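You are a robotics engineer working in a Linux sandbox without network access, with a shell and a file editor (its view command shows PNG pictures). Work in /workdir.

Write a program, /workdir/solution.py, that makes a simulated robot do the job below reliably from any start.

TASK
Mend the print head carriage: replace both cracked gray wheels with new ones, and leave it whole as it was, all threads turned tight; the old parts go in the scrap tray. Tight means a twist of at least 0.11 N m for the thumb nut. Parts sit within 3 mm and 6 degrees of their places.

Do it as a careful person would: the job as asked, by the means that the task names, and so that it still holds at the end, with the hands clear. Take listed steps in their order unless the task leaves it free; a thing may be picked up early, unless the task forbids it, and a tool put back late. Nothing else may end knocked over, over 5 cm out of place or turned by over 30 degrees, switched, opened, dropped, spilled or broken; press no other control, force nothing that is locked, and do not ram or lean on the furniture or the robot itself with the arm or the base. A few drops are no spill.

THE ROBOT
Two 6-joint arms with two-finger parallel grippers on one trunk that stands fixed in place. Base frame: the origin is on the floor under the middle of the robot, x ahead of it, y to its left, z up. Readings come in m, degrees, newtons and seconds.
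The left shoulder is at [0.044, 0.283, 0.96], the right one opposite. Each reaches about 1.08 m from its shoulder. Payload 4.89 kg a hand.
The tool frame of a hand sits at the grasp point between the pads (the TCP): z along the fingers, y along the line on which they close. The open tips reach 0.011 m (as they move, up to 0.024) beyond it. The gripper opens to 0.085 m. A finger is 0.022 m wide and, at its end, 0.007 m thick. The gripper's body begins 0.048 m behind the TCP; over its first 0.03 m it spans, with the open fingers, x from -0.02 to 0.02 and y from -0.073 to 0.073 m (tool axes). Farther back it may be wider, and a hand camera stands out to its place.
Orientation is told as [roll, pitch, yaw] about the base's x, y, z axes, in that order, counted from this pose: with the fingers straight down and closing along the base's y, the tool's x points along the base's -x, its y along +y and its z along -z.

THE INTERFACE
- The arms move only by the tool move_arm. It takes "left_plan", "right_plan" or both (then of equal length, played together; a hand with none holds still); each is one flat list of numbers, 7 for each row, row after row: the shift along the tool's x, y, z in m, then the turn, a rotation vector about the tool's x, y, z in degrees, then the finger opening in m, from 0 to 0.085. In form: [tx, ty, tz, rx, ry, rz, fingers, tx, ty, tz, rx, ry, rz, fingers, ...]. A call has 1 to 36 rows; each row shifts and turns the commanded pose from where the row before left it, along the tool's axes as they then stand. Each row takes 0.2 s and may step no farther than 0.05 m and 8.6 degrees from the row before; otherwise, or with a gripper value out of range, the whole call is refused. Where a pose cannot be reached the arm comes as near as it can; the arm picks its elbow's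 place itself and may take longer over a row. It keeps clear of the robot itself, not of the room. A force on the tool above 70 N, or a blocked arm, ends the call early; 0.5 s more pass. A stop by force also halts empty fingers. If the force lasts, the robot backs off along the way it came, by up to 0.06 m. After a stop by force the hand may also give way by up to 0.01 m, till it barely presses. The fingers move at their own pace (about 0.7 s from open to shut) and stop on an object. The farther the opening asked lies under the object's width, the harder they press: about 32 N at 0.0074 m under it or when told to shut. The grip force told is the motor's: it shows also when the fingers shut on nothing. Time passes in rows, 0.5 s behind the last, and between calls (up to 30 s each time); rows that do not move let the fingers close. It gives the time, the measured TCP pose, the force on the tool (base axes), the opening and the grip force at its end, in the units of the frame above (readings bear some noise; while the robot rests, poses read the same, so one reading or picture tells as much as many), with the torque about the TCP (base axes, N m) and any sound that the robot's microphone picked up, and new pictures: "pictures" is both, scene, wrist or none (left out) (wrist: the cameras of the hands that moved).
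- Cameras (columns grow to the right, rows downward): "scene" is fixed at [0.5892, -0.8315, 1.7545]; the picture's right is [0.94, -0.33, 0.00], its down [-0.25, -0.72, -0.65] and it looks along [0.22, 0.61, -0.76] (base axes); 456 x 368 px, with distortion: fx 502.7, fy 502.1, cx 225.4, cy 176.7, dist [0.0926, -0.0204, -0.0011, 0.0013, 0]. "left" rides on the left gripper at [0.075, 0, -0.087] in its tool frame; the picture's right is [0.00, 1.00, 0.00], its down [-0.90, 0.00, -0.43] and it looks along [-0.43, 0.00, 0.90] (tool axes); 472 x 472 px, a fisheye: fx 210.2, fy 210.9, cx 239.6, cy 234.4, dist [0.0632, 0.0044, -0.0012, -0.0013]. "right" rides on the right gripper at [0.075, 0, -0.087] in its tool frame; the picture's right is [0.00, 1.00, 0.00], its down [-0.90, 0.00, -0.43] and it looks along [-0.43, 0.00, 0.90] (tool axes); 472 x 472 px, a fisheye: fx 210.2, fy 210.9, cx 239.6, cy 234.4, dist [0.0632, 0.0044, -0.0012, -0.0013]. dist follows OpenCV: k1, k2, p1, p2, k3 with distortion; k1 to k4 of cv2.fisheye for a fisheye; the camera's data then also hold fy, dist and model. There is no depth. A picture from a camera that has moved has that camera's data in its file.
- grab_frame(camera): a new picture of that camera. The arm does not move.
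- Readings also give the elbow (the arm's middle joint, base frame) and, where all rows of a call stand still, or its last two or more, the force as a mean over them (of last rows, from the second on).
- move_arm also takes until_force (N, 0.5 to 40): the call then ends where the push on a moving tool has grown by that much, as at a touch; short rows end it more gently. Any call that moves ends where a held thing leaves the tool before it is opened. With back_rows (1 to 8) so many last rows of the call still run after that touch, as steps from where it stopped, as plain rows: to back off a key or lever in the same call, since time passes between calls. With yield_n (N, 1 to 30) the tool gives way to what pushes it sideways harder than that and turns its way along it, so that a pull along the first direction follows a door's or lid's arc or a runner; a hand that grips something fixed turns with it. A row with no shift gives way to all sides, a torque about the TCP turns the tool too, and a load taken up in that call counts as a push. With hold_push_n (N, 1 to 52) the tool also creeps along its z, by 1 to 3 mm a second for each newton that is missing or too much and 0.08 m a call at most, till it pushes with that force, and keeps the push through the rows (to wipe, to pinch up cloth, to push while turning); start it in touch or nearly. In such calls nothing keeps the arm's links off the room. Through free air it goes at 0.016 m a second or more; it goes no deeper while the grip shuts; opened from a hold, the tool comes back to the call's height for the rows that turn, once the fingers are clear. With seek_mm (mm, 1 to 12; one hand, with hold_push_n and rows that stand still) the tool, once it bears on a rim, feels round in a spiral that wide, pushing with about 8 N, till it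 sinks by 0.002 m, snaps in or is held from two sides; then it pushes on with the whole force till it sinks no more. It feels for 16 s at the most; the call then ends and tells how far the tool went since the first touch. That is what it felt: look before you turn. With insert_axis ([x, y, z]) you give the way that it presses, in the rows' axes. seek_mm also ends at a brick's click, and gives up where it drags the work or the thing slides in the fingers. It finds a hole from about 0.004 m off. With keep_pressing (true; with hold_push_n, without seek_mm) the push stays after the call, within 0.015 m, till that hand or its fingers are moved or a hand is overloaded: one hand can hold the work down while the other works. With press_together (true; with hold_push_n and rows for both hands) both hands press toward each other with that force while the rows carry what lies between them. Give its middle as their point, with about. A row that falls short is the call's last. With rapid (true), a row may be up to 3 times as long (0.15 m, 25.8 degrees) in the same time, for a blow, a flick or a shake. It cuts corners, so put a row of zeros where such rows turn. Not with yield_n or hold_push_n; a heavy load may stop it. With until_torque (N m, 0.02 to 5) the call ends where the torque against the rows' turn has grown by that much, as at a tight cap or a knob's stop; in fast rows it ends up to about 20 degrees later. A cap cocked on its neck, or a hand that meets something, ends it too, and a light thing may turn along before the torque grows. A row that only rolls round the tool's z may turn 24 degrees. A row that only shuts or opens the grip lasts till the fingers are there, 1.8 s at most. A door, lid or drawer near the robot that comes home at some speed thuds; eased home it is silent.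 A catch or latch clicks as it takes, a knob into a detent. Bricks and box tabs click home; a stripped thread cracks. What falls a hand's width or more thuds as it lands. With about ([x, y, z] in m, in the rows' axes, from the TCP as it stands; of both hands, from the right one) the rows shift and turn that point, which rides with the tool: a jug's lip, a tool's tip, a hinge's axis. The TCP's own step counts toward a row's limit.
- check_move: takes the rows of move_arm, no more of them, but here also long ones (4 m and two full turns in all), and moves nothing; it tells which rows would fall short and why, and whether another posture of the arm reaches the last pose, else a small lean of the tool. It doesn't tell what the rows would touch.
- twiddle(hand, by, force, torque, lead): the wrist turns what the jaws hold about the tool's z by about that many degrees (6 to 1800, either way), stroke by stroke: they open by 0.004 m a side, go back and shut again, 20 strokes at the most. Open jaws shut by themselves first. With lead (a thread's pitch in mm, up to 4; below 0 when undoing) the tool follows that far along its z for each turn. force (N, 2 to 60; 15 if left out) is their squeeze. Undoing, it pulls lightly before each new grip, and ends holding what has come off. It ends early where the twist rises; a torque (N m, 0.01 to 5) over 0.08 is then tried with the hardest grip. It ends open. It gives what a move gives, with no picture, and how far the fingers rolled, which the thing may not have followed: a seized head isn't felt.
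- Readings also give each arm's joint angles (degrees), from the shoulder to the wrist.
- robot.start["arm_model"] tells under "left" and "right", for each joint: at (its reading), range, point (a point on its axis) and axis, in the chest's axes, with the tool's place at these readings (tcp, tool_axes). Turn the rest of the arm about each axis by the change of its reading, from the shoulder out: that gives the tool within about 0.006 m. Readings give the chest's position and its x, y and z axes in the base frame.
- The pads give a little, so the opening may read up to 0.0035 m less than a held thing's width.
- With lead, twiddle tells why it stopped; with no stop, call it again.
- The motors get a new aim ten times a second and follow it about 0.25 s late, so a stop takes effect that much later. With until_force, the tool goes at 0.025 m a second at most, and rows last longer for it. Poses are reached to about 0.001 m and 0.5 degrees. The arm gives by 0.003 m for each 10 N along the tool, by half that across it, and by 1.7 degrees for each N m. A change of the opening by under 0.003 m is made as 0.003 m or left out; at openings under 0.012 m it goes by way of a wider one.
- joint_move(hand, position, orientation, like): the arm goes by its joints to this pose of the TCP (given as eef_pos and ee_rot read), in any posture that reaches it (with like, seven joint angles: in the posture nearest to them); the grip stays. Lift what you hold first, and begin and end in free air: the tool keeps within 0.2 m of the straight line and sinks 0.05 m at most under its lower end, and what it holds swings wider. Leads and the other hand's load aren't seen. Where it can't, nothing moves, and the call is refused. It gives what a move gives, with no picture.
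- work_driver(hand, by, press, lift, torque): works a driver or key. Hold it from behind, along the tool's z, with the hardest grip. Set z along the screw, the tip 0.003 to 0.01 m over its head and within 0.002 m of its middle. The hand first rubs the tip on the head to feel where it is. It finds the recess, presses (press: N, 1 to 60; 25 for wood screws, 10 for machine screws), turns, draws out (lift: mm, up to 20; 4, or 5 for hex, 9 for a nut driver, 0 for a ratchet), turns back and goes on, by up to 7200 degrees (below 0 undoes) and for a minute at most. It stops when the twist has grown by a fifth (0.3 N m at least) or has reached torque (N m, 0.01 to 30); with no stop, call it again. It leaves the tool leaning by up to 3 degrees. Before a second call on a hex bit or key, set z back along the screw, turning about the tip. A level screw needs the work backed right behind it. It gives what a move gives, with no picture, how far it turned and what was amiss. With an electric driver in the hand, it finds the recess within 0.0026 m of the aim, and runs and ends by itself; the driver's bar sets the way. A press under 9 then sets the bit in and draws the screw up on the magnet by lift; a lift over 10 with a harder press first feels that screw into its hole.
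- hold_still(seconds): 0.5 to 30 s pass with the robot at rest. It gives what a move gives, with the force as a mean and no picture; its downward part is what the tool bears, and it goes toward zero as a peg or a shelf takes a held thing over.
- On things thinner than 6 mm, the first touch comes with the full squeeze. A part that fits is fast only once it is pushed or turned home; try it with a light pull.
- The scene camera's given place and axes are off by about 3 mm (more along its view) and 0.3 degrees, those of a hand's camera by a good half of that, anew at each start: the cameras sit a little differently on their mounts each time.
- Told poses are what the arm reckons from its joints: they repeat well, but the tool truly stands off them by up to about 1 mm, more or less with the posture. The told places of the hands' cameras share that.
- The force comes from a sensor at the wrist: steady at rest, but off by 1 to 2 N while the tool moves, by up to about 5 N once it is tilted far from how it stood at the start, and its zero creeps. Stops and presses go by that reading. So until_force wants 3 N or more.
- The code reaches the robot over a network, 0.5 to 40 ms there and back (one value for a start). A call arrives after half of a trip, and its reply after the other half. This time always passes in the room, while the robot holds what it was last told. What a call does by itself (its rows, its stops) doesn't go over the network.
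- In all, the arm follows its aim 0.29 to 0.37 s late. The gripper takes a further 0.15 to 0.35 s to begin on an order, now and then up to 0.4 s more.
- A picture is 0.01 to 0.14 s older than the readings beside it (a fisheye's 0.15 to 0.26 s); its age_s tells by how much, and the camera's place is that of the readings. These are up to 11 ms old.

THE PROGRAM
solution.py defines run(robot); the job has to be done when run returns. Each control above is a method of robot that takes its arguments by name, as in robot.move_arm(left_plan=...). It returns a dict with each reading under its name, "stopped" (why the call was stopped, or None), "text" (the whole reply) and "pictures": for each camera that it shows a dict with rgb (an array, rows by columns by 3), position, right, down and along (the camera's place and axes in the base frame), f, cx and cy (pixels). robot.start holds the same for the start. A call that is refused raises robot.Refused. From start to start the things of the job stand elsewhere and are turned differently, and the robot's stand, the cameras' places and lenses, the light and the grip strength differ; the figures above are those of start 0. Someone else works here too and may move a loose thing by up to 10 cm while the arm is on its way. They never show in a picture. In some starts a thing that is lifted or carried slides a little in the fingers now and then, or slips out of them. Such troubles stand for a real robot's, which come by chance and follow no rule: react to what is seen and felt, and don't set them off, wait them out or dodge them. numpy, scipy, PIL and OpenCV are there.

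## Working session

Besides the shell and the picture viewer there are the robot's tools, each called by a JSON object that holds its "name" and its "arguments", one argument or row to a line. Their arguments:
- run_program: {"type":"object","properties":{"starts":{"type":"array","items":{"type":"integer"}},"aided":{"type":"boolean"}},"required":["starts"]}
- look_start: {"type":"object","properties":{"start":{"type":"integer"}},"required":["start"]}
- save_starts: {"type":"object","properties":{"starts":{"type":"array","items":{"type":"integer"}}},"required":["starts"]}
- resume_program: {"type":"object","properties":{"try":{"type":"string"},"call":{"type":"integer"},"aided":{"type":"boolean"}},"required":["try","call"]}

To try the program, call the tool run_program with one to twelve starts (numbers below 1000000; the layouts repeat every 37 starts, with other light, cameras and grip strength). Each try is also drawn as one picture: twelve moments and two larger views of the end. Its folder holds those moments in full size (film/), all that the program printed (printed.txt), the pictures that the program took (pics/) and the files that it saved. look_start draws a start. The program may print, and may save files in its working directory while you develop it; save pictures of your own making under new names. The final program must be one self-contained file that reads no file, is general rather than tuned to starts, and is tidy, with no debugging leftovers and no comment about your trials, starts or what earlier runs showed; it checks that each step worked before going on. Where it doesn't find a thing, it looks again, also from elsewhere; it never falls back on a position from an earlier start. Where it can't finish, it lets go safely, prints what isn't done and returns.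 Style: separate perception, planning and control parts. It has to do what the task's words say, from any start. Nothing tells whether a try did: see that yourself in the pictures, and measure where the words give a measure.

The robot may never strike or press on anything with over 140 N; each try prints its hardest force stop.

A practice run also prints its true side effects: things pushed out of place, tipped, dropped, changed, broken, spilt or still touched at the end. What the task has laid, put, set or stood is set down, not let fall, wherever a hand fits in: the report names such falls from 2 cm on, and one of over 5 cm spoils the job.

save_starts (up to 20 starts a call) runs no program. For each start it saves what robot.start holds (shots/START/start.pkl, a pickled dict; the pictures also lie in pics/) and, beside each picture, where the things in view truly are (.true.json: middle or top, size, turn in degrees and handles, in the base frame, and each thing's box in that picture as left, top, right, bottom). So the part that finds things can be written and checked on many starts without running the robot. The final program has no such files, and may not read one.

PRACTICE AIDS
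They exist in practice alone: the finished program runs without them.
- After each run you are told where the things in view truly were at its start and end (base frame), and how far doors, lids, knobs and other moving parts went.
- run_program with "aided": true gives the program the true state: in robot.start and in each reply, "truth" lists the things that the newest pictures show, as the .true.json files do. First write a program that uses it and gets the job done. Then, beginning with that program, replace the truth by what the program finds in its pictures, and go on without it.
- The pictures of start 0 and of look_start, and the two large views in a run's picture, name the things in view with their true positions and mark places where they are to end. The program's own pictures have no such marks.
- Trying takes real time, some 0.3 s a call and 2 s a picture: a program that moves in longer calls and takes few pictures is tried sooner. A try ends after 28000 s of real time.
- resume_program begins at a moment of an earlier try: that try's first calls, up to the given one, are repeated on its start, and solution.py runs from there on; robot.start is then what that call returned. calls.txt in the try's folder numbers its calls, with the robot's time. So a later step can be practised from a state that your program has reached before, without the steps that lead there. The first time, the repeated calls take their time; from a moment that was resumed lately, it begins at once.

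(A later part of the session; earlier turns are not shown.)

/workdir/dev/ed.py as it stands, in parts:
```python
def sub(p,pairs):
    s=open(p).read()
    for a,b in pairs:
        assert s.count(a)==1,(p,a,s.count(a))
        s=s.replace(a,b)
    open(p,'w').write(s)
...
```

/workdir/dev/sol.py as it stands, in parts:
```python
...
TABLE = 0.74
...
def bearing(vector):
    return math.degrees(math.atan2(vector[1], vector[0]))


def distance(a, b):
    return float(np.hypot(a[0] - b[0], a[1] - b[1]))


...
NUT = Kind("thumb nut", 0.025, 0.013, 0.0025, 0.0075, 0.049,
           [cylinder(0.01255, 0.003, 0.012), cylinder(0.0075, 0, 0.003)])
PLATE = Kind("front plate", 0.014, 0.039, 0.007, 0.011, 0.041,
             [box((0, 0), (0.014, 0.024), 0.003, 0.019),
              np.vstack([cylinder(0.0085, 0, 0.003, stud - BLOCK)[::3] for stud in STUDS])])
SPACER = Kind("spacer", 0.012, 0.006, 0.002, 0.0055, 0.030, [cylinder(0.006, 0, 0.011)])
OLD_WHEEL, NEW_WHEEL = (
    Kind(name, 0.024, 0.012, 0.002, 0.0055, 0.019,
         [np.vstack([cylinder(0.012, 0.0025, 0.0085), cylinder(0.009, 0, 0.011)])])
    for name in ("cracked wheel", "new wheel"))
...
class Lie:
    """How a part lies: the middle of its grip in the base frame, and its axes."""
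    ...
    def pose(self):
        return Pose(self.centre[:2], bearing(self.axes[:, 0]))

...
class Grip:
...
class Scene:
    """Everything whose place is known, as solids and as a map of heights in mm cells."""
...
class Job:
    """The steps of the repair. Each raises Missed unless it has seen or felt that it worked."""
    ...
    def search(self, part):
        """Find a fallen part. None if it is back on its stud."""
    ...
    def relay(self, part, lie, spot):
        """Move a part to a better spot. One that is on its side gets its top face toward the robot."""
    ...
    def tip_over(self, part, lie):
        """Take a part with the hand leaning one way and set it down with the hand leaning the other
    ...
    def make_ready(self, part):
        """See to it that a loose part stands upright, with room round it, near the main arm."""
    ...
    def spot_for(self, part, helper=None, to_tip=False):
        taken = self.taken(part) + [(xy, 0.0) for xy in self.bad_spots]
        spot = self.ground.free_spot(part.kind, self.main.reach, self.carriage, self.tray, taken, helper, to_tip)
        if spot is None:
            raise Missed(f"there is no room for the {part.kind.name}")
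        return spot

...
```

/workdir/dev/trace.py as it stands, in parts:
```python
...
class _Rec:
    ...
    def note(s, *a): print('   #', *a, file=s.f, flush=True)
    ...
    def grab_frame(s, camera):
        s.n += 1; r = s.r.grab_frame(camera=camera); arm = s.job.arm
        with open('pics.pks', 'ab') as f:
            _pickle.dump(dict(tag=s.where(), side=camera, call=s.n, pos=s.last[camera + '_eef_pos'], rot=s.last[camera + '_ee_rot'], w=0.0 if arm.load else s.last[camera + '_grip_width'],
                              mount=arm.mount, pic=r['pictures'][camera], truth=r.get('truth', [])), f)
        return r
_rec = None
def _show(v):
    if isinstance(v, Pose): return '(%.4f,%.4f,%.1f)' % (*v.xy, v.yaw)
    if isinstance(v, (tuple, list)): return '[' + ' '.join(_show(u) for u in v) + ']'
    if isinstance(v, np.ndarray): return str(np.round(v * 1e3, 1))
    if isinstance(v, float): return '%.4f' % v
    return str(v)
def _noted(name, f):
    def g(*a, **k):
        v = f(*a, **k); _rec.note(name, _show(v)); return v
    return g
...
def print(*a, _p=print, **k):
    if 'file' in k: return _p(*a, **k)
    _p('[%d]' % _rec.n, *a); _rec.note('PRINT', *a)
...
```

```bash
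cd /workdir && cat src/b_see.py src/c_find.py
```

```text
# ======================================================================================
# Perception
# ======================================================================================

WOOD = np.array([200.0, 170.0, 128.0])  # every picture is balanced to give the table this colour


def step(x, width):
    return 0.5 + 0.5 * np.tanh(x / width)


def coolness(rgb):
    """About -0.14 on the table, 0 on gray things and 0.3 on the blue base."""
    return (rgb[..., 2] - rgb[..., 0]) / (rgb.sum(-1) + 20)


def redness(rgb):
    """About 0.06 on the table and 0.25 on the nuts and the tray."""
    return (rgb[..., 0] - rgb[..., 1]) / (rgb.sum(-1) + 20)


def is_blue(rgb):
    return step(coolness(rgb) - 0.05, 0.06)


def is_orange(rgb):
    return step(redness(rgb) - 0.16, 0.04)


def is_wood(rgb):
    return (coolness(rgb) < -0.06) & (redness(rgb) < 0.13)


class View:
    """One picture of a hand camera, with the camera's place corrected by its mounting error."""

    def __init__(self, picture, mount, gap):
        self.picture = picture
        self.gap = gap  # the width that is free to look through between the fingers
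        self.told_place = np.array(picture["position"], float)
        u, _, vt = np.linalg.svd(np.array([picture[k] for k in ("right", "down", "along")], float))
        self.told_axes = u @ vt
        self.remount(mount)
        self.rgb = picture["rgb"].astype(np.float32)
        grid = np.mgrid[-0.1:0.1:0.005, -0.1:0.1:0.005].reshape(2, -1).T * 1.6
        samples = self.sample(self.project(at_height(self.place[:2] + grid, 0))[None])[0]
        warm = samples[(coolness(samples) < -0.07) & (redness(samples) < 0.14) & (samples[:, 1] > 70)]
        if len(warm) > 50:
            self.rgb *= (WOOD / np.median(warm, 0)).astype(np.float32)

    def remount(self, mount):
        self.place = self.told_place + self.told_axes.T @ mount[:3]
        self.axes = Rotation.from_rotvec(mount[3:]).as_matrix().T @ self.told_axes

    def project(self, points):
        pic = self.picture
        q = (np.asarray(points, float) - self.place) @ self.axes.T
        radius = np.hypot(q[..., 0], q[..., 1]) + 1e-12
        angle = np.arctan2(radius, q[..., 2])
        scale = angle * np.polyval([*pic["dist"][3::-1], 1.0], angle ** 2) / radius
        return np.stack([pic["f"] * q[..., 0] * scale + pic["cx"],
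                         pic["fy"] * q[..., 1] * scale + pic["cy"]], -1)

    def sees(self, points):
        """Which points lie in the picture, not too aslant, and are not hidden by the hand."""
        rays = points - self.place
        right, down, along = np.moveaxis(rays @ self.axes.T, -1, 0)
        length = np.linalg.norm(rays, axis=-1)
        inward, outward = 0.903 * down + 0.43 * along, 0.903 * along - 0.43 * down
        past_tips = inward < (0.51 + 1.2 * self.gap) * outward
        between = (np.abs(right) * 0.086 < (self.gap / 2 - 0.003) * inward) & (inward < 1.2 * outward)
        return (along > 0.55 * length) & (-rays[..., 2] > 0.6 * length) & (past_tips | between)

    def sample(self, pixels):
        pixels = pixels.astype(np.float32)
        colours = cv2.remap(self.rgb, pixels[..., 0], pixels[..., 1], cv2.INTER_CUBIC)
        return np.maximum(colours, 0)


def silhouette(view, solid, pose):
    """Points of a convex solid that make its outline in the view, and the outline's normals."""
    world = pose.points(solid)
    rays = world - view.place
    ahead = rays.mean(0) / np.linalg.norm(rays.mean(0))
    across = np.cross(ahead, view.axes[1])
    across /= np.linalg.norm(across)
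    flat = np.column_stack([rays @ across, rays @ np.cross(ahead, across)])
    flat *= view.picture["f"] / (rays @ ahead)[:, None]
    first = cv2.convexHull(flat.astype(np.float32), returnPoints=False)[:, 0]
    second = np.roll(first, -1)
    lengths = np.linalg.norm(flat[second] - flat[first], axis=1)
    ends = np.concatenate([[0], np.cumsum(lengths)])
    along = np.linspace(0, ends[-1], int(np.clip(ends[-1] / 1.5, 24, 400)), endpoint=False)
    k = np.searchsorted(ends, along, side="right") - 1
    sides = solid[second[k]] - solid[first[k]]
    points = solid[first[k]] + sides * ((along - ends[k]) / lengths[k])[:, None]
    pixels = view.project(pose.points(points))
    tangents = view.project(pose.points(points + 1e-3 * sides)) - pixels
    normals = tangents[:, ::-1] * [1, -1] / np.linalg.norm(tangents, axis=1, keepdims=True)
    return points, pixels, normals * np.sign(np.sum(normals * (pixels - pixels.mean(0))))


@dataclass
class Edges:
    """Outline points of a solid, and the pixels at which a view really shows that outline."""
    view: View
    points: np.ndarray
    pixels: np.ndarray
    normals: np.ndarray
    share: float

    def misfit(self, pose):
        return np.sum((self.view.project(pose.points(self.points)) - self.pixels) * self.normals, 1)


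def find_edges(view, solid, pose, inside, reach, outside=None):
    """Search across the expected outline, up to reach pixels, for the end of the inside colour."""
    points, pixels, normals = silhouette(view, solid, pose)
    offsets = np.arange(-reach - 2.5, reach + 2.51, 0.25)
    colours = view.sample(pixels[:, None] + offsets[None, :, None] * normals[:, None])
    member = inside(colours)
    gap = 8
    score = member[:, :-2 * gap] * (1 - member[:, 2 * gap:])
    score *= np.clip(member[:, gap - 3:-gap - 3] - member[:, gap + 3:3 - gap], 0, 1)
    best = np.argmax(score * (1 - 0.3 * np.abs(offsets[gap:-gap]) / (reach + 1)), 1)
    rows = np.arange(len(pixels))
    within, beyond = colours[rows, best], colours[rows, best + 2 * gap]
    found = score[rows, best] > 0.2
    if outside is not None:
        found &= outside(beyond)
    blend = np.einsum("ijk,ik->ij", colours, within - beyond)
    middles = (offsets[:-1] + offsets[1:]) / 2
    slope = np.clip(blend[:, :-1] - blend[:, 1:], 0, None) ** 2
    slope *= np.abs(middles[None] - offsets[best + gap][:, None]) <= 2
    shift = (slope * middles).sum(1) / (slope.sum(1) + 1e-9)
    return Edges(view, points[found], (pixels + shift[:, None] * normals)[found], normals[found],
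                 float(found.mean()))


def robust_fit(misfit, x, expected, spread, tolerance):
    """Gauss-Newton on pixel misfits, blind to outliers and held near what is expected."""
    for _ in range(3):
        r = misfit(x)
        slopes = np.column_stack([(misfit(x + 0.01 * d) - r) / 0.01 for d in np.diag(spread)])
        weighted = slopes.T / (1 + (r / tolerance) ** 2)
        x = x - spread * np.linalg.solve(weighted @ slopes + np.eye(len(x)),
                                         weighted @ r + (x - expected) / spread)
    return x


def fit_base(view, guess):
    """The pose of the blue base near a guess, and the share of its outline that agrees."""
    x = np.array([*guess.xy, guess.yaw])
    for reach in (7, 4, 2):
        edges = find_edges(view, BASE_SOLID, Pose(x[:2], x[2]), is_blue, reach, is_wood)
        if edges.share < 0.1:
            return guess, 0.0
        x = robust_fit(lambda v: edges.misfit(Pose(v[:2], v[2])), x, x,
                       np.array([0.01, 0.01, 10.0]), 0.25 * reach)
    pose = Pose(x[:2], x[2])
    return pose, edges.share * float(np.mean(np.abs(edges.misfit(pose)) < 0.8))


def calibrate(views, guess):
    """From views all round the whole carriage: its pose, the camera's mounting error, the amount
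    by which light and shadow shift the base's outline, and the share of outlines that agree."""
    x = expected = np.array([*guess.xy, guess.yaw] + [0.0] * 8)
    spread = np.array([0.02, 0.02, 10.0] + [0.002] * 3 + [0.004] * 3 + [0.0003] * 2)

    def poses(v):
        for view in views:
            view.remount(v[3:9])
        return Pose(v[:2], v[2]), Pose(v[:2] + v[9:], v[2])

    def misfit(v):
        stack, base = poses(v)
        return np.concatenate([e.misfit(base) for e in base_edges]
                              + [0.6 * e.misfit(stack) for e in nut_edges])

    for reach in (9, 6, 3, 2):
        stack, base = poses(x)
        base_edges = [find_edges(v, BASE_SOLID, base, is_blue, reach, is_wood) for v in views]
        nut_edges = [find_edges(v, nut, stack, is_orange, reach) for v in views for nut in NUT_SOLIDS]
        x = robust_fit(misfit, x, expected, spread, 0.25 * reach)
    share = np.mean([e.share for e in base_edges + nut_edges]) * np.mean(np.abs(misfit(x)) < 0.8)
    return poses(x)[0], x[3:9], x[9:], float(share)



def mean_over(mask, shape):
    """For each cell: how much of the shape, centred on it, is in the mask."""
    return cv2.filter2D(mask.astype(np.float32), -1, shape.astype(np.float32) / shape.sum(),
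                        borderType=cv2.BORDER_CONSTANT)


class Patch:
    """A square of the table as it would look from straight above, and what on it is not table."""

    def __init__(self, view, centre, half, height=0.007, cell=0.001):
        ticks = np.arange(-half, half + cell / 2, cell)
        self.cell = cell
        self.xy = np.asarray(centre[:2]) + np.stack(np.meshgrid(ticks, ticks, indexing="ij"), -1)
        points = at_height(self.xy, height)
        self.seen = view.sees(points)
        self.rgb = rgb = view.sample(view.project(points))
        wood = (is_wood(rgb) & self.seen & (rgb[..., 1] > 60)).astype(np.float32)[..., None]
        box = (int(0.07 / cell),) * 2
        table = (cv2.blur(rgb * wood, box) + 0.01 * WOOD) / (cv2.blur(wood, box)[..., None] + 0.01)
        self.brightness = rgb.sum(-1) / table.sum(-1)
        self.red = (redness(rgb) - redness(table) > 0.045) & self.seen
        self.blue = (coolness(rgb) > 0.04) & self.seen
        self.gray = (coolness(rgb) - coolness(table) > 0.055) | (self.brightness < 0.45)
        self.gray &= self.seen & ~self.red & ~self.blue
        self.clear = self.seen & ~self.red & ~self.gray & ~self.blue

    def share(self, mask, inner, outer):
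        """For each cell: how much of the ring around it is in the mask."""
        n = math.ceil(outer / self.cell)
        radius = np.hypot(*np.mgrid[-n:n + 1, -n:n + 1]) * self.cell
        return mean_over(mask, (radius >= inner) & (radius <= outer))

    def discs(self, mask, radius):
        """The middles of round spots of about this radius in the mask."""
        filled = self.share(mask, 0, radius)
        around = self.share(self.seen & ~mask, radius + 0.004, radius + 0.008)
        score = np.where((filled > 0.7) & (around > 0.88), filled + around, 0)
        found = []
        while score.max() > 0:
            peak = self.xy[np.unravel_index(score.argmax(), score.shape)]
            gap = np.linalg.norm(self.xy - peak, axis=-1)
            found.append(self.xy[mask & (gap < radius + 0.004)].mean(0))
            score[gap < 2 * radius] = 0
        return found

    def blobs(self, mask, least, most):
        """The cells of each connected piece of the mask whose area lies between these."""
        mask = cv2.morphologyEx(mask.astype(np.uint8), cv2.MORPH_CLOSE, np.ones((3, 3), np.uint8))
        count, labels, stats, _ = cv2.connectedComponentsWithStats(mask)
        return [self.xy[labels == k] for k in range(1, count)
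                if least <= stats[k, cv2.CC_STAT_AREA] * self.cell ** 2 <= most]

    def rectangles(self, mask, size):
        """For each turn, the place of a rectangle full of mask with table all round. Best first."""
        n = math.ceil((np.hypot(*size) / 2 + 0.015) / self.cell)
        offsets = np.moveaxis(np.mgrid[-n:n + 1, -n:n + 1], 0, -1) * self.cell
        found = []
        for yaw in range(0, 180, 5):
            beyond = (np.abs(offsets @ turned(yaw)) - size / 2).max(-1)
            inside, around = beyond < 0, (beyond > 0.003) & (beyond < 0.01)
            score = mean_over(mask, inside) - mean_over(self.clear, inside) + mean_over(self.clear, around)
            peak = np.unravel_index(score.argmax(), score.shape)
            found.append((score[peak], Pose(self.xy[peak], yaw)))
        return [pose for score, pose in sorted(found, key=lambda f: -f[0]) if score > 0.6]

    def rim_brightness(self, xy):
        gap = np.linalg.norm(self.xy - xy, axis=-1)
        return float(np.median(self.brightness[(gap > 0.008) & (gap < 0.0105)]))


def rectangle(cells):
    """The pose, length and width of the smallest rectangle around these cells."""
    centre, (a, b), angle = cv2.minAreaRect((cells * 1000).astype(np.float32))
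    pose = Pose(np.array(centre) / 1000, angle if a >= b else angle + 90)
    return pose, max(a, b) / 1000, min(a, b) / 1000


def nuts_seen(view, carriage):
    """How many of the studs of a carriage in this pose show an orange nut."""
    rings = [carriage.points(cylinder(0.008, NUT_TIGHT, NUT_TIGHT, stud)) for stud in STUDS]
    return float(np.sum(np.mean(redness(view.sample(view.project(np.array(rings)))) > 0.1, 1)))


def find_carriage(view, near, half, last_yaw=0.0):
    """Its pose (or None) and how sure that is. Without nuts, the last yaw tells front from back."""
    patch = Patch(view, near, half, BASE_TOP, 0.002)
    roughs = patch.rectangles(patch.blue, BASE_SIZE)
    fits = [fit_base(view, rough) for rough in roughs[:8]]
    pose, share = max(fits, key=lambda fit: fit[1], default=(None, 0.0))
    if share < 0.35:
        return None, 0.0
    yaw = last_yaw + wrap(pose.yaw - last_yaw, 180)
    same, other = Pose(pose.xy, yaw), Pose(pose.xy, yaw + 180)
    return (other if nuts_seen(view, other) > nuts_seen(view, same) + 0.6 else same), share


def find_tray(view, near, half):
    """Its pose (or None) and how sure that is."""
    patch = Patch(view, near, half, 0.016, 0.002)
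    best = None, 0.0
    for cells in patch.blobs(redness(patch.rgb) * patch.seen > 0.14, 0.005, 0.016):
        pose, length, width = rectangle(cells)
        sure = 1 - (abs(length - 0.112) + abs(width - 0.087)) / 0.04
        if sure > best[1] and len(cells) * patch.cell ** 2 > 0.7 * length * width:
            best = pose, sure
    return best


def find_plates(patch):
    """Poses of the grip block of gray shapes whose outline is that of the front plate."""
    directions = np.array([toward(a) for a in range(0, 360, 10)])
    found = []
    for cells in patch.blobs(patch.gray, 0.0018, 0.004):
        extent, fits = (cells @ directions.T).max(0), []
        for yaw in range(0, 360, 2):
            rest = extent - (STUDS @ turned(yaw).T @ directions.T).max(0) - 0.0085
            xy = 2 * rest @ directions / len(directions)
            fits.append((np.abs(rest - directions @ xy).mean(), yaw, xy))
        misfit, yaw, xy = min(fits, key=lambda fit: fit[0])
        if misfit < 0.0015:
            found.append(Pose(Pose(xy, yaw).point(BLOCK), yaw))
    return found


def find_parts(view, kind, near, half):
    """Poses of the parts of this kind that lie on the bare table."""
    patch = Patch(view, near, half, 0.003 if kind is PLATE else 0.007)
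    if kind is PLATE:
        return find_plates(patch)
    spots = patch.discs(patch.red if kind is NUT else patch.gray, kind.radius)
    darkest, brightest = {NEW_WHEEL: (0.0, 0.66), OLD_WHEEL: (0.55, 1.05)}.get(kind, (0.0, np.inf))
    return [Pose(xy) for xy in spots if darkest <= patch.rim_brightness(xy) <= brightest]


def count_scrapped(view, tray):
    """How many wheels lie in the tray, going by the area of gray in it."""
    patch = Patch(view, tray.xy, 0.07, TRAY_FLOOR + 0.007)
    inside = np.all(np.abs(tray.local(patch.xy)) < TRAY_INSIDE / 2, -1)
    gray = inside & patch.seen & (redness(patch.rgb) < 0.07)
    return round(np.sum(gray) * patch.cell ** 2 / (math.pi * 0.0125 ** 2))


def find_new_wheels(views):
    """Dark discs on the table, those that the most views agree on first."""
    groups = []
    for view in views:
        for pose in find_parts(view, NEW_WHEEL, view.place, 0.3):
            group = next((g for g in groups if distance(g[0], pose.xy) < 0.02), None)
            if group is None:
                groups.append([pose.xy])
            else:
                group.append(pose.xy)
    return [Pose(np.mean(group, 0)) for group in sorted(groups, key=len, reverse=True)]


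def table_top(views):
    """A grid of places, and which of them most views show as bare table. The floor is redder."""
    votes = 0
    for view in views:
        patch = Patch(view, (0.8, 0.15), 0.65, 0.0, 0.005)
        r, g, b = np.moveaxis(cv2.blur(patch.rgb, (3, 3)), -1, 0)
        bare = patch.clear & (2 * g - r - b > 0.07 * (r - b + 10))
        votes = votes + patch.seen * (2.0 * bare - 1)
    return patch.xy, ndimage.uniform_filter((votes > 0).astype(float), 5) > 0.5


class Evidence(Patch):
    """What a view says of a fallen part: 1 where it shows the part's colour, -1 where it does not,
    0 where it cannot tell because of the hand or of things that are known to be there."""

    def __init__(self, view, kind, scene, centre, half, cell):
        super().__init__(view, centre, half, 0.01, cell)
        self.eye, gray = view.place, scene.gray
        if kind is NUT:
            r, g, b = np.moveaxis(self.rgb, -1, 0)
            like = self.seen & (redness(self.rgb) > 0.13) & (g - b > 0.33 * (r - g))
            gray = [solid for solid in gray if solid[:, 2].max() > centre[2] - 0.003]
        else:
            like = self.seen & ~self.clear & ~self.red & (coolness(self.rgb) < 0.07)
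        speck = np.ones((1 + 2 * round(0.0009 / cell),) * 2, np.uint8)
        gaps = ndimage.label(~ndimage.binary_closing(like, speck))[0]
        bores = np.bincount(gaps.ravel())[gaps] * cell ** 2 < 0.00012
        like = ndimage.binary_opening((gaps == 0) | bores, speck)
        orange, gray = (cv2.dilate(self.cover(solids), speck) > 0 for solids in (scene.orange, gray))
        shown = like & ~(orange if kind is NUT else gray)
        self.votes = shown - 1.0 * (self.seen & ~like & ~orange & ~gray)

    def magnification(self, z):
        return (TABLE + 0.01 - self.eye[2]) / (z - self.eye[2])

    def cells(self, points):
        """The (row, column) places at which these points show."""
        scale = self.magnification(points[..., 2:])
        return (self.eye[:2] + (points[..., :2] - self.eye[:2]) * scale - self.xy[0, 0]) / self.cell

    def cover(self, solids):
        image = np.zeros(self.seen.shape, np.uint8)
        for solid in solids:
            fill_hull(image, self.cells(solid), 1)
        return image

    def at(self, values, points):
        return ndimage.map_coordinates(values, np.moveaxis(self.cells(points), -1, 0), order=1)


def spot_fallen(views, kind, scene, near, half):
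    """Points in space at which the views agree on a stray spot of the part's size, best first."""
    heights = (0.008, 0.016) + ((0.028, 0.042, 0.056) if kind is not SPACER else ())
    total = count = 0
    for view in views:
        seen = Evidence(view, kind, scene, at_height(near, 0), half, 0.001 if kind is SPACER else 0.002)
        points = np.array([at_height(seen.xy[::2, ::2], z) for z in heights])
        layers = []
        for layer in points:
            radius = kind.radius * seen.magnification(layer[0, 0, 2])
            around = seen.share((seen.votes > 0) + 0.5 * ~seen.seen, radius + 0.004, radius + 0.008)
            layers.append(seen.at(seen.share(seen.votes, 0, min(0.75 * radius, 0.02)) - 2 * around, layer))
        total, count = total + np.array(layers), count + seen.at(seen.seen * 1.0, points)
    score, found = total / (count + 1) * scene.bears(points[0, ..., :2]), []
    while score.max() > 0.15 and len(found) < 3:
        found.append(points[np.unravel_index(score.argmax(), score.shape)])
        score[np.linalg.norm(points - found[-1], axis=-1) < 0.04] = 0
    return found


def fit_fallen(views, kind, scene, near):
    """How the part lies near this point, going by its outlines, and how well they bear that out."""
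    evidence = [Evidence(view, kind, scene, near, kind.radius + 0.025, kind.radius / 20) for view in views]
    full = len(views) * math.pi * 20 ** 2 * (0.55 if kind is PLATE else 1)

    def agreement(lie):
        solids = lie.solids
        return sum(np.sum(seen.votes * seen.cover(solids)) for seen in evidence) / full

    def settled(lie, x):
        """Moved by x: along the table, about the upright, and (if x is that long) in all else."""
        x = np.pad(x, (0, 6 - len(x)))
        lie = lie.moved([0.004 * x[0], 0.004 * x[1], 0], 0.35 * x[[3, 4, 2]])
        points = np.vstack(lie.solids)
        sunk = np.max(TABLE + scene.floor(points[:, :2]) - points[:, 2])
        return lie.moved(UP * (sunk if len(np.trim_zeros(x)) <= 3 else max(sunk, 0.004 * x[5])))

    def refine(lie, freedom):
        for size in (1.0, 0.4):
            options = {"initial_simplex": size * (np.eye(freedom + 1, freedom) - 0.15), "maxfev": 20 * freedom}
            lie = settled(lie, optimize.minimize(lambda x: -agreement(settled(lie, x)), np.zeros(freedom),
                                                 method="Nelder-Mead", options=options).x)
        return lie

    def starts(*tilts):
        return [Lie.tilted(kind, near, tilt, yaw)
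                for tilt in tilts for yaw in range(0, 360, 60 if tilt % 180 or kind is PLATE else 360)]

    resting = [refine(lie, 3) for lie in starts(*{PLATE: [0], SPACER: [0]}.get(kind, [0, 90, 180]))]
    leaning = [refine(lie, 6) for lie in starts(*{PLATE: [0], SPACER: []}.get(kind, [50, 130]))]
    sure, lie = max([(agreement(lie), lie) for lie in resting] + [(agreement(lie) - 0.05, lie) for lie in leaning],
                    key=lambda fit: fit[0])
    return read_spacer(views, lie.centre) if kind is SPACER else lie, sure


def read_spacer(views, centre):
    """A spacer's outline is much the same every way. Upright it shows its dark bore; lying, a
    gleam along its axis."""
    offsets = np.moveaxis(np.mgrid[-16:17, -16:17], 0, -1) * 0.0005
    radius = np.linalg.norm(offsets, axis=-1)
    top = centre + np.insert(offsets, 2, 0.0055, axis=-1)
    shades = [np.log(view.sample(view.project(top)).sum(-1) + 20) for view in views if view.sees(centre)]
    bores = []
    for shade in shades:
        blurred = ndimage.gaussian_filter(shade, 1.5)
        core = np.unravel_index(np.where(radius < 0.0025, blurred, np.inf).argmin(), radius.shape)
        ring = np.abs(np.linalg.norm(offsets - offsets[core], axis=-1) - 0.0042) < 0.0005
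        bores.append(np.percentile(shade[ring], 25) - blurred[core])
    if np.median(bores) > 0.2:
        return Lie.tilted(SPACER, centre, 0, 0)
    slopes = np.hstack([np.array(np.gradient(shade))[:, radius < 0.0035] for shade in shades])
    axis = np.linalg.eigh(slopes @ slopes.T)[1][:, 0]
    return Lie.tilted(SPACER, centre, 90, bearing(axis))


def find_fallen(views, kind, scene, near):
    fits = (fit_fallen(views, kind, scene, point) for point in spot_fallen(views, kind, scene, near, 0.2))
    return next((lie for lie, sure in fits if sure > 0.15), None)
```

```bash
cd /workdir && cat build.sh dev/trace.py dev/x_drop.py dev/tv.py dev/ed.py; ls dev runs | head -150
```

```text
#!/bin/sh
cd /workdir && cat src/a_head.py src/b_see.py src/c_find.py src/d_plan.py src/e_arm.py src/f_job.py "$@" > solution.py && python3 -c "import solution" && wc -l solution.py


# ---------------- development only ----------------
import pickle as _pickle, sys as _sys, time as _time, traceback as _tb
class _Rec:
    def __init__(s, robot):
        s.r = robot; s.start = robot.start; s.Refused = robot.Refused; s.n = 0; s.last = robot.start; s.T0 = _time.time(); s.job = None
        s.f = open('trace.txt', 'a')
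    def where(s):
        f = _sys._getframe(2); names = []
        while f:
            if f.f_code.co_name in ('carry_out', 'run', '_run'): break
            if f.f_code.co_name not in ('play', '<listcomp>', '<genexpr>'): names.append(f.f_code.co_name)
            f = f.f_back
        return '.'.join(names[::-1])
    def note(s, *a): print('   #', *a, file=s.f, flush=True)
    def move_arm(s, **k):
        s.n += 1; r = s.last = s.r.move_arm(**k); h = 'left' if 'left_plan' in k else 'right'
        ro = r[h + '_ee_rot']; p = np.array(r[h + '_eef_pos']) + TIP * orientation(ro[2], ro[1], ro[0])[:, 2]
        F = r.get(h + '_mean force') or r[h + '_force']; T = r[h + '_wrist_torque']
        print('%d t%.0f r%.0f %s %s xy %.4f %.4f z%.1f rot %.1f %.1f %.1f j7 %.0f F %.1f %.1f %.1f T %.2f %.2f %.2f w%.1f g%.0f %s %s' % (
            s.n, r['t'], _time.time() - s.T0, h[0], s.where(), p[0], p[1], (p[2] - TABLE - s.job.arm.level) * 1e3, *ro, r[h + '_joint angles'][6], *F, *T, r[h + '_grip_width'] * 1e3,
            r[h + '_grasp_force'], (r['stopped'] or '')[:150].replace('the force on the tool changed by as much as was asked', 'TOUCH').split('; the commanded')[0],
            ' '.join(l for l in r['text'].split('\n') if 'sound' in l or 'microphone' in l)), file=s.f, flush=True)
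        return r
    def grab_frame(s, camera):
        s.n += 1; r = s.r.grab_frame(camera=camera); arm = s.job.arm
        with open('pics.pks', 'ab') as f:
            _pickle.dump(dict(tag=s.where(), side=camera, call=s.n, pos=s.last[camera + '_eef_pos'], rot=s.last[camera + '_ee_rot'], w=0.0 if arm.load else s.last[camera + '_grip_width'],
                              mount=arm.mount, pic=r['pictures'][camera], truth=r.get('truth', [])), f)
        return r
_rec = None
def _show(v):
    if isinstance(v, Pose): return '(%.4f,%.4f,%.1f)' % (*v.xy, v.yaw)
    if isinstance(v, (tuple, list)): return '[' + ' '.join(_show(u) for u in v) + ']'
    if isinstance(v, np.ndarray): return str(np.round(v * 1e3, 1))
    if isinstance(v, float): return '%.4f' % v
    return str(v)
def _noted(name, f):
    def g(*a, **k):
        v = f(*a, **k); _rec.note(name, _show(v)); return v
    return g
for _n in ('calibrate', 'find_parts', 'find_tray', 'count_scrapped', 'find_new_wheels'): globals()[_n] = _noted(_n, globals()[_n])
_fit = fit_base
def fit_base(view, guess):
    v = _fit(view, guess)
    if _sys._getframe(1).f_code.co_name == 'glance': _rec.note('fit_base' if _sys._getframe(2).f_code.co_name == 'sight' else 'unmoved', _show(v), 'moved', _show(v[0].xy - guess.xy), '%.1f' % (v[0].yaw - guess.yaw))
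    return v
find_carriage = _noted('find_carriage', find_carriage)
Job.wrench = _noted('wrench', Job.wrench); Job.spot_for = _noted('spot', Job.spot_for)
_learn = Job.learn_offset
def _l(self):
    had = self.contact; _learn(self)
    if had: _rec.note('offset', _show(self.offset), 'level %.1f' % (self.arm.level * 1e3))
Job.learn_offset = _l
_init = Job.__init__
def _job_init(self, robot): _init(self, robot); robot.job = self
Job.__init__ = _job_init
_run = run
def print(*a, _p=print, **k):
    if 'file' in k: return _p(*a, **k)
    _p('[%d]' % _rec.n, *a); _rec.note('PRINT', *a)
def run(robot):
    global _rec
    _rec = _Rec(robot); _run(_rec)


# ---------------- development only: let parts fall near the carriage and record how they lie ----------------
import random as _random
_NAMES = {NUT: 'thumb nut', SPACER: 'aluminum spacer', OLD_WHEEL: 'cracked gray wheel', NEW_WHEEL: 'roller wheel', PLATE: 'front plate'}
_truth = [None]
_grab = _Rec.grab_frame
def _g(s, camera):
    r = _grab(s, camera); _truth[0] = r.get('truth', []); return r
_Rec.grab_frame = _g
def _ring(self, xy):
    arm = self.arm; arm.ready(0.085); n0 = _rec.n
    place = arm.reach.clamp(xy)
    turns = (135, 45, -45, -135) if arm.yaw > arm.reach.heading(arm.xy) else (-135, -45, 45, 135)
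    for turn in turns:
        arm.travel(place, arm.reach.heading(place) + turn); arm.look()
    return n0, _rec.n
def _drop(self, part):
    if self.attempt > 1:
        self.arm.load = None; return
    self.take(part); arm = self.arm
    stud = self.sight(part.station)
    while True:
        start = stud + 0.1 * toward(_random.uniform(0, 360))
        if arm.reach.radius(start) < arm.reach.limit(): break
    arm.travel(start, arm.yaw); arm.look()
    before = [t for t in _truth[0] if t['name'] == _NAMES[part.kind] and t['centre'][2] < 0.805]
    axes = orientation(arm.yaw); d = axes.T @ np.array([*(stud - start) / 4, 0])
    k = _random.choice([1, 2, 2, 3]); arm.load = None
    rows = [[*d, 0, 0, 0, arm.opening if i < k else part.kind.width + 0.02] for i in range(4)]
    arm.opening = part.kind.width + 0.02
    arm.play(rows + arm.still(6))
    arm.look_at(stud, 0.18)
    now = [t for t in _truth[0] if t['name'] == _NAMES[part.kind]]
    if not now: return
    t = max(now, key=lambda t: min([np.linalg.norm(np.subtract(t['centre'], b['centre'])) for b in before] + [1]))
    xy = np.array(t['centre'][:2])
    calls = _ring(self, xy)
    part.pose = Pose(xy)
    print('DROP', part.kind.name, 'k', k, 'local', np.round(self.carriage.local(xy) * 1e3), 'z %.0f' % ((t['centre'][2] - TABLE) * 1e3), 'tilt', t['tilt'])
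    with open('drops.pks', 'ab') as f:
        _pickle.dump(dict(kind=part.kind.name, calls=calls, truth=t, carriage=(self.carriage.xy, self.carriage.yaw), tray=(self.tray.xy, self.tray.yaw), index=self.parts.index(part),
                          parts=[None if p.pose is None else (p.pose.xy, p.pose.yaw) for p in self.parts], tops=[p.top for p in self.parts]), f)
def _steps(self):
    yield "survey", self.survey, ()
    yield "measure", self.measure, ()
    yield "reach", self.bring_within_reach, ()
    yield "gauge", self.gauge, ()
    for part in self.nuts: yield "drop", _drop, (self, part)
    yield "plate", self.remove, (self.plate,)
    for part in self.spacers + self.old_wheels[:1] + self.new_wheels[:1] + self.old_wheels[1:] + self.new_wheels[1:] + [self.plate]:
        yield "drop", _drop, (self, part)
Job.steps = _steps
_carry = Job.carry_out
def _c(self, step, arguments):
    ok = _carry(self, step, arguments); return ok or step is _drop
Job.carry_out = _c
import sys,re,glob
# usage: tv.py run_dir from to [regex to keep] [regex to drop]
d=glob.glob('runs/'+sys.argv[1])[0]; a,b=int(sys.argv[2]),int(sys.argv[3])
keep=sys.argv[4] if len(sys.argv)>4 and sys.argv[4] else '.'; drop=sys.argv[5] if len(sys.argv)>5 else r'poise|mean_twist|find_parts \[\]'
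n=0
for l in open(d+'/trace.txt'):
    m=re.match(r'(\d+) t\d+ r\d+ (\w) (\S*) xy (\S+) (\S+) z(\S+) rot (\S+) (\S+) (\S+) j7 (\S+) F (\S+) (\S+) (\S+) T (\S+) (\S+) (\S+) w(\S+) g(\S+) (.*)',l)
    if m: n=int(m[1])
    if not a<=n<=b or not re.search(keep,l) or (drop and re.search(drop,l)): continue
    if m:
        w='.'.join(m[3].replace('.move','').split('.')[-2:])
        print(n,w,'%.1f,%.1f'%(float(m[4])*1e3,float(m[5])*1e3),'z'+m[6],'y%.0f'%float(m[9]),'F%.0f,%.0f,%s'%(float(m[11]),float(m[12]),m[13]),'T'+m[16],'w'+m[17],m[19].strip()[:70])
    else: print(l.strip()[:130])
def sub(p,pairs):
    s=open(p).read()
    for a,b in pairs:
        assert s.count(a)==1,(p,a,s.count(a))
        s=s.replace(a,b)
    open(p,'w').write(s)
def between(p,a,b,new):
    s=open(p).read(); i=s.index(a); j=s.index(b,i) if b else len(s)
    open(p,'w').write(s[:i]+new+s[j:])
dev:
a1.py
a2.py
a3.py
cam.py
ctl1.py
dr.py
e1.py
e2.py
e3.py
e4.py
e5.py
e6.py
e7.py
e8.py
ed.py
f1.py
f2.py
f3.py
fit.py
ins.py
lay.py
lib0.py
lies.pk
m.png
m0.png
m1.png
off.py
pk.py
show.py
sol.py
sp.py
src_v1
src_v2
surveyonly.py
t1.py
t2.py
t3.py
t4.py
t5.py
t6.py
t7.py
t8.py
t9.py
trace.py
tv.py
wr.py
x_drop.py
x_one.py
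x_top.py
z.png

runs:
003_start8
004_start8
005_start8
006_start7
006_start8
007_start7
008_start0
008_start1
008_start12
008_start19
008_start20
008_start27
008_start3
008_start31
008_start32
008_start5
008_start7
008_start9
009_start0
009_start1
009_start16
009_start21
009_start3
009_start9
010_start3
010_start9
011_start0
011_start10
011_start18
011_start19
011_start20
011_start23
011_start25
011_start27
011_start35
011_start4
012_start20
012_start35
013_start10
013_start20
013_start23
014_start0
014_start10
014_start11
014_start18
014_start20
014_start23
014_start27
014_start4
015_start23
015_start4
016_start20
016_start27
017_start0
017_start11
017_start15
017_start19
017_start20
017_start23
017_start25
017_start27
017_start28
017_start35
017_start36
017_start4
018_start1
018_start12
018_start13
018_start14
018_start17
018_start2
018_start3
018_start5
018_start6
018_start7
018_start8
018_start9
```

```bash
cd /workdir && python3 - <<'E'
import sys; sys.path.insert(0,'dev')
from ed import *
sub('dev/trace.py',[
("    if isinstance(v, (tuple, list)):","    if isinstance(v, Lie): return 'Lie(%s %.1f,%.1f z%.1f bottom %.1f tilt %.0f axis %.0f)' % (v.kind.name, *(v.centre[:2] * 1e3), (v.centre[2] - TABLE) * 1e3, v.bottom * 1e3, v.tilt, bearing(v.axes[:, 2]))\n    if isinstance(v, Grip): return 'Grip(%.1f,%.1f z%.1f yaw %.0f open %.1f)' % (*(v.xy * 1e3), v.height * 1e3, v.yaw, v.opening * 1e3)\n    if isinstance(v, (tuple, list)):"),
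("r = s.r.grab_frame(camera=camera); arm = s.job.arm","r = s.r.grab_frame(camera=camera); arm = s.job.arm; s.truth = r.get('truth', [])"),
("_learn = Job.learn_offset","""Scene.grip_for = _noted('grip_for', Scene.grip_for); Scene.way_out = _noted('way_out', Scene.way_out); Scene.is_roomy = _noted('is_roomy', Scene.is_roomy)
_route = Scene.route
def _r(self, *a):
    v = _route(self, *a)
    if v: _rec.note('route', _show(v))
    return v
Scene.route = _r
_NAMES = {NUT: 'thumb nut', SPACER: 'aluminum spacer', OLD_WHEEL: 'cracked gray wheel', NEW_WHEEL: 'roller wheel', PLATE: 'front plate'}
def _true(kind, near):
    ts = [t for t in getattr(_rec, 'truth', []) if t['name'] == _NAMES[kind]]
    if not ts: return 'no truth'
    t = min(ts, key=lambda t: distance(t['centre'], near))
    return 'truth %.1f,%.1f z%.1f tilt %s' % (t['centre'][0] * 1e3, t['centre'][1] * 1e3, (t['centre'][2] - TABLE) * 1e3, t.get('tilt'))
_ff = find_fallen
def find_fallen(views, kind, scene, near):
    t0 = _time.process_time(); v = _ff(views, kind, scene, near)
    _rec.note('find_fallen', _show(v), _true(kind, near if v is None else v.centre), 'cpu %.0f' % (_time.process_time() - t0)); return v
_learn = Job.learn_offset""")])
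E
cat > dev/x_tip.py <<'E'


# ---------------- development only: tip parts over and stand them up again ----------------
def _tip(self, part, n):
    if self.attempt == 0:
        for _ in range(n):
            lie = self.search(part)
            self.relay(part, lie, self.spot_for(part, None, True))
            self.tip_over(part, self.search(part))
        print('TIPPED', part.kind.name, _show(self.search(part)))
    elif self.attempt > 1:
        return
    part.fallen = True
    self.make_ready(part)
    print('READY', part.kind.name, _true(part.kind, part.pose.xy))
def _steps(self):
    yield "survey", self.survey, ()
    yield "measure", self.measure, ()
    yield "reach", self.bring_within_reach, ()
    yield "gauge", self.gauge, ()
    yield "tip", _tip, (self, self.new_wheels[0], 1)
    for part in self.nuts: yield "nut", self.remove, (part,)
    yield "tip", _tip, (self, self.nuts[0], 1)
    yield "plate", self.remove, (self.plate,)
    yield "spacer", self.remove, (self.spacers[0],)
    yield "tip", _tip, (self, self.spacers[0], 1)
Job.steps = _steps
E
./build.sh dev/trace.py dev/x_tip.py
```

```text
1817 solution.py
```

{"name": "run_program", "arguments": {
  "starts": [1,3,7,9],
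  "aided": true
}}

```text
start 1: the program ran to its end; ended at 1157 s after 692 calls; force stops 0; side effects: none; picture: runs/019_start1/film.png
truly, at the start (base frame, m): print head carriage middle [0.775, 0.24, 0.769], turned -67.0 degrees; brass spacer middle [0.782, 0.273, 0.754], turned -67.0 degrees; roller wheel middle [0.64, 0.278, 0.745], turned -27.0 degrees; aluminum spacer middle [0.782, 0.273, 0.775], turned -67.0 degrees; brass spacer middle [0.804, 0.222, 0.754], turned -67.0 degrees; roller wheel middle [0.824, 0.379, 0.745], turned 76.0 degrees; brass spacer middle [0.756, 0.232, 0.754], turned -67.0 degrees; roller wheel middle [0.756, 0.232, 0.764], turned -67.0 degrees; aluminum spacer middle [0.756, 0.232, 0.775], turned -67.0 degrees; front plate middle [0.775, 0.24, 0.79], turned -67.0 degrees; thumb nut middle [0.782, 0.273, 0.79], turned -67.0 degrees; thumb nut middle [0.804, 0.222, 0.79], turned -67.0 degrees; thumb nut middle [0.756, 0.232, 0.79], turned -67.0 degrees; cracked gray wheel middle [0.782, 0.273, 0.764], turned -67.0 degrees; cracked gray wheel middle [0.804, 0.222, 0.764], turned -67.0 degrees; scrap tray inside top [0.79, -0.04, 0.744], turned -90.0 degrees
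truly, at the end (base frame, m): print head carriage middle [0.783, 0.239, 0.769], turned -57.0 degrees; brass spacer middle [0.785, 0.273, 0.754], turned -57.0 degrees; roller wheel middle [0.64, 0.278, 0.745], turned -27.0 degrees; aluminum spacer middle [0.784, 0.274, 0.775], turned -56.0 degrees; brass spacer middle [0.815, 0.227, 0.754], turned -57.0 degrees; roller wheel middle [0.732, 0.37, 0.745], turned 120.0 degrees; aluminum spacer middle [0.806, 0.399, 0.745], turned 170.0 degrees; brass spacer middle [0.766, 0.228, 0.754], turned -57.0 degrees; roller wheel middle [0.766, 0.228, 0.764], turned -57.0 degrees; aluminum spacer middle [0.766, 0.228, 0.775], turned -57.0 degrees; front plate middle [0.795, 0.098, 0.749], turned -104.0 degrees; thumb nut middle [0.701, 0.15, 0.746], turned -17.0 degrees; thumb nut middle [0.863, 0.347, 0.746], turned 124.0 degrees; thumb nut middle [0.695, 0.319, 0.746], turned 9.0 degrees; cracked gray wheel middle [0.785, 0.274, 0.764], turned -57.0 degrees; cracked gray wheel middle [0.815, 0.227, 0.764], turned -57.0 degrees
[79] Trying again: the new wheel slipped out of the fingers
[95] READY new wheel truth 732.0,370.0 z5.0 tilt 180
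[358] TIPPED thumb nut Lie(thumb nut 836.5,370.7 z12.5 bottom 0.0 tilt 90 axis 171)
[533] READY thumb nut truth 863.0,347.0 z6.0 tilt 0
[622] TIPPED spacer Lie(spacer 810.2,401.2 z5.5 bottom -0.5 tilt 90 axis 172)
[690] READY spacer truth 806.0,399.0 z5.0 tilt 0
[692] The carriage is mended.

start 3: the program ran to its end; ended at 1200 s after 678 calls; force stops 0; side effects: none; picture: runs/019_start3/film.png
truly, at the start (base frame, m): print head carriage middle [0.66, 0.13, 0.769], turned -61.0 degrees; brass spacer middle [0.664, 0.164, 0.754], turned -61.0 degrees; roller wheel middle [0.81, 0.269, 0.745], turned 52.0 degrees; roller wheel middle [0.633, 0.395, 0.745], turned -95.0 degrees; aluminum spacer middle [0.691, 0.115, 0.775], turned -61.0 degrees; roller wheel middle [0.642, 0.12, 0.764], turned -61.0 degrees; aluminum spacer middle [0.642, 0.12, 0.775], turned -61.0 degrees; front plate middle [0.66, 0.13, 0.79], turned -61.0 degrees; thumb nut middle [0.664, 0.164, 0.79], turned -61.0 degrees; thumb nut middle [0.691, 0.115, 0.79], turned -61.0 degrees; thumb nut middle [0.642, 0.12, 0.79], turned -61.0 degrees; cracked gray wheel middle [0.664, 0.164, 0.764], turned -61.0 degrees; cracked gray wheel middle [0.691, 0.115, 0.764], turned -61.0 degrees; scrap tray inside top [0.79, -0.14, 0.744], turned -90.0 degrees; scrap tray middle [0.79, -0.14, 0.751], turned -90.0 degrees
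truly, at the end (base frame, m): print head carriage middle [0.665, 0.137, 0.769], turned -56.0 degrees; brass spacer middle [0.666, 0.172, 0.754], turned -56.0 degrees; roller wheel middle [0.81, 0.269, 0.745], turned 52.0 degrees; aluminum spacer middle [0.665, 0.172, 0.775], turned -56.0 degrees; brass spacer middle [0.697, 0.125, 0.754], turned -56.0 degrees; roller wheel middle [0.718, 0.261, 0.745], turned 119.0 degrees; aluminum spacer middle [0.713, 0.341, 0.745], turned -40.0 degrees; brass spacer middle [0.648, 0.126, 0.754], turned -56.0 degrees; roller wheel middle [0.648, 0.126, 0.764], turned -56.0 degrees; aluminum spacer middle [0.648, 0.126, 0.775], turned -56.0 degrees; front plate middle [0.792, 0.087, 0.749], turned -105.0 degrees; thumb nut middle [0.683, 0.014, 0.746], turned 78.0 degrees; thumb nut middle [0.64, -0.044, 0.746], turned -118.0 degrees; thumb nut middle [0.643, 0.307, 0.746], turned -22.0 degrees; cracked gray wheel middle [0.666, 0.172, 0.764], turned -56.0 degrees; cracked gray wheel middle [0.697, 0.125, 0.764], turned -56.0 degrees
[92] TIPPED new wheel Lie(new wheel 721.7,263.7 z12.0 bottom 0.0 tilt 90 axis -166)
[117] READY new wheel truth 718.0,261.0 z5.0 tilt 0
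[326] Trying again: the thumb nut slipped out of the fingers
[376] Trying again: the thumb nut slipped out of the fingers
[541] TIPPED thumb nut Lie(thumb nut 644.1,-51.5 z12.5 bottom 0.0 tilt 90 axis 138)
[566] READY thumb nut truth 640.0,-44.0 z6.0 tilt 0
[651] TIPPED spacer Lie(spacer 714.3,342.2 z5.5 bottom -0.5 tilt 90 axis 173)
[676] READY spacer truth 713.0,341.0 z5.0 tilt 0
[678] The carriage is mended.

start 7: the program ran to its end; ended at 1032 s after 597 calls; force stops 0; side effects: none; picture: runs/019_start7/film.png
truly, at the start (base frame, m): print head carriage middle [0.684, 0.253, 0.769], turned -87.0 degrees; roller wheel middle [0.77, 0.351, 0.745], turned -134.0 degrees; roller wheel middle [0.8, 0.451, 0.745], turned -150.0 degrees; roller wheel middle [0.664, 0.252, 0.764], turned -87.0 degrees; front plate middle [0.684, 0.253, 0.79], turned -87.0 degrees; thumb nut middle [0.703, 0.282, 0.79], turned -87.0 degrees; thumb nut middle [0.706, 0.226, 0.79], turned -87.0 degrees; thumb nut middle [0.664, 0.252, 0.79], turned -87.0 degrees; cracked gray wheel middle [0.703, 0.282, 0.764], turned -87.0 degrees; cracked gray wheel middle [0.706, 0.226, 0.764], turned -87.0 degrees; scrap tray inside top [0.79, -0.04, 0.744], turned -90.0 degrees; scrap tray middle [0.79, -0.04, 0.751], turned -90.0 degrees
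truly, at the end (base frame, m): 
[89] TIPPED new wheel Lie(new wheel 691.8,423.0 z12.0 bottom 0.0 tilt 90 axis -11)
[173] Trying again: the new wheel slipped out of the fingers
[183] READY new wheel no truth
[453] TIPPED thumb nut Lie(thumb nut 709.6,386.2 z12.5 bottom 0.0 tilt 90 axis -158)
[478] READY thumb nut no truth
[570] TIPPED spacer Lie(spacer 719.4,88.3 z5.5 bottom -0.5 tilt 90 axis -177)
[595] READY spacer no truth
[597] The carriage is mended.

start 9: the program ran to its end; ended at 1072 s after 601 calls; force stops 0; side effects: none; picture: runs/019_start9/film.png
truly, at the start (base frame, m): print head carriage middle [0.786, 0.245, 0.769], turned -44.0 degrees; brass spacer middle [0.78, 0.279, 0.754], turned -44.0 degrees; roller wheel middle [0.695, 0.081, 0.745], turned -169.0 degrees; aluminum spacer middle [0.78, 0.279, 0.775], turned -44.0 degrees; roller wheel middle [0.773, 0.378, 0.745], turned -26.0 degrees; brass spacer middle [0.772, 0.23, 0.754], turned -44.0 degrees; roller wheel middle [0.772, 0.23, 0.764], turned -44.0 degrees; aluminum spacer middle [0.772, 0.23, 0.775], turned -44.0 degrees; front plate middle [0.786, 0.245, 0.79], turned -44.0 degrees; thumb nut middle [0.78, 0.279, 0.79], turned -44.0 degrees; thumb nut middle [0.82, 0.24, 0.79], turned -44.0 degrees; thumb nut middle [0.772, 0.23, 0.79], turned -44.0 degrees; cracked gray wheel middle [0.78, 0.279, 0.764], turned -44.0 degrees; cracked gray wheel middle [0.82, 0.24, 0.764], turned -44.0 degrees; scrap tray inside top [0.79, -0.09, 0.744], turned -90.0 degrees; scrap tray middle [0.79, -0.09, 0.751], turned -90.0 degrees
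truly, at the end (base frame, m): print head carriage middle [0.787, 0.242, 0.769], turned -39.0 degrees; brass spacer middle [0.778, 0.276, 0.754], turned -39.0 degrees; roller wheel middle [0.692, 0.346, 0.745], turned -148.0 degrees; aluminum spacer middle [0.778, 0.276, 0.775], turned -39.0 degrees; brass spacer middle [0.822, 0.241, 0.754], turned -39.0 degrees; roller wheel middle [0.773, 0.378, 0.745], turned -26.0 degrees; aluminum spacer middle [0.663, 0.17, 0.745], turned -48.0 degrees; brass spacer middle [0.774, 0.227, 0.754], turned -39.0 degrees; roller wheel middle [0.774, 0.227, 0.764], turned -39.0 degrees; aluminum spacer middle [0.775, 0.226, 0.775], turned -39.0 degrees; front plate middle [0.702, 0.423, 0.749], turned -78.0 degrees; thumb nut middle [0.84, 0.35, 0.746], turned -119.0 degrees; thumb nut middle [0.776, 0.08, 0.746], turned 107.0 degrees; thumb nut middle [0.731, 0.135, 0.746], turned 136.0 degrees; cracked gray wheel middle [0.778, 0.276, 0.764], turned -39.0 degrees; cracked gray wheel middle [0.822, 0.241, 0.764], turned -39.0 degrees
[86] TIPPED new wheel Lie(new wheel 686.7,151.1 z12.0 bottom 0.0 tilt 90 axis -29)
[186] READY new wheel truth 692.0,346.0 z5.0 tilt 0
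[459] TIPPED thumb nut Lie(thumb nut 782.5,78.6 z12.5 bottom 0.0 tilt 90 axis -179)
[484] READY thumb nut truth 776.0,80.0 z6.0 tilt 0
[574] TIPPED spacer Lie(spacer 659.3,172.1 z5.5 bottom -0.5 tilt 90 axis -175)
[599] READY spacer truth 663.0,170.0 z5.0 tilt 0
[601] The carriage is mended.
```

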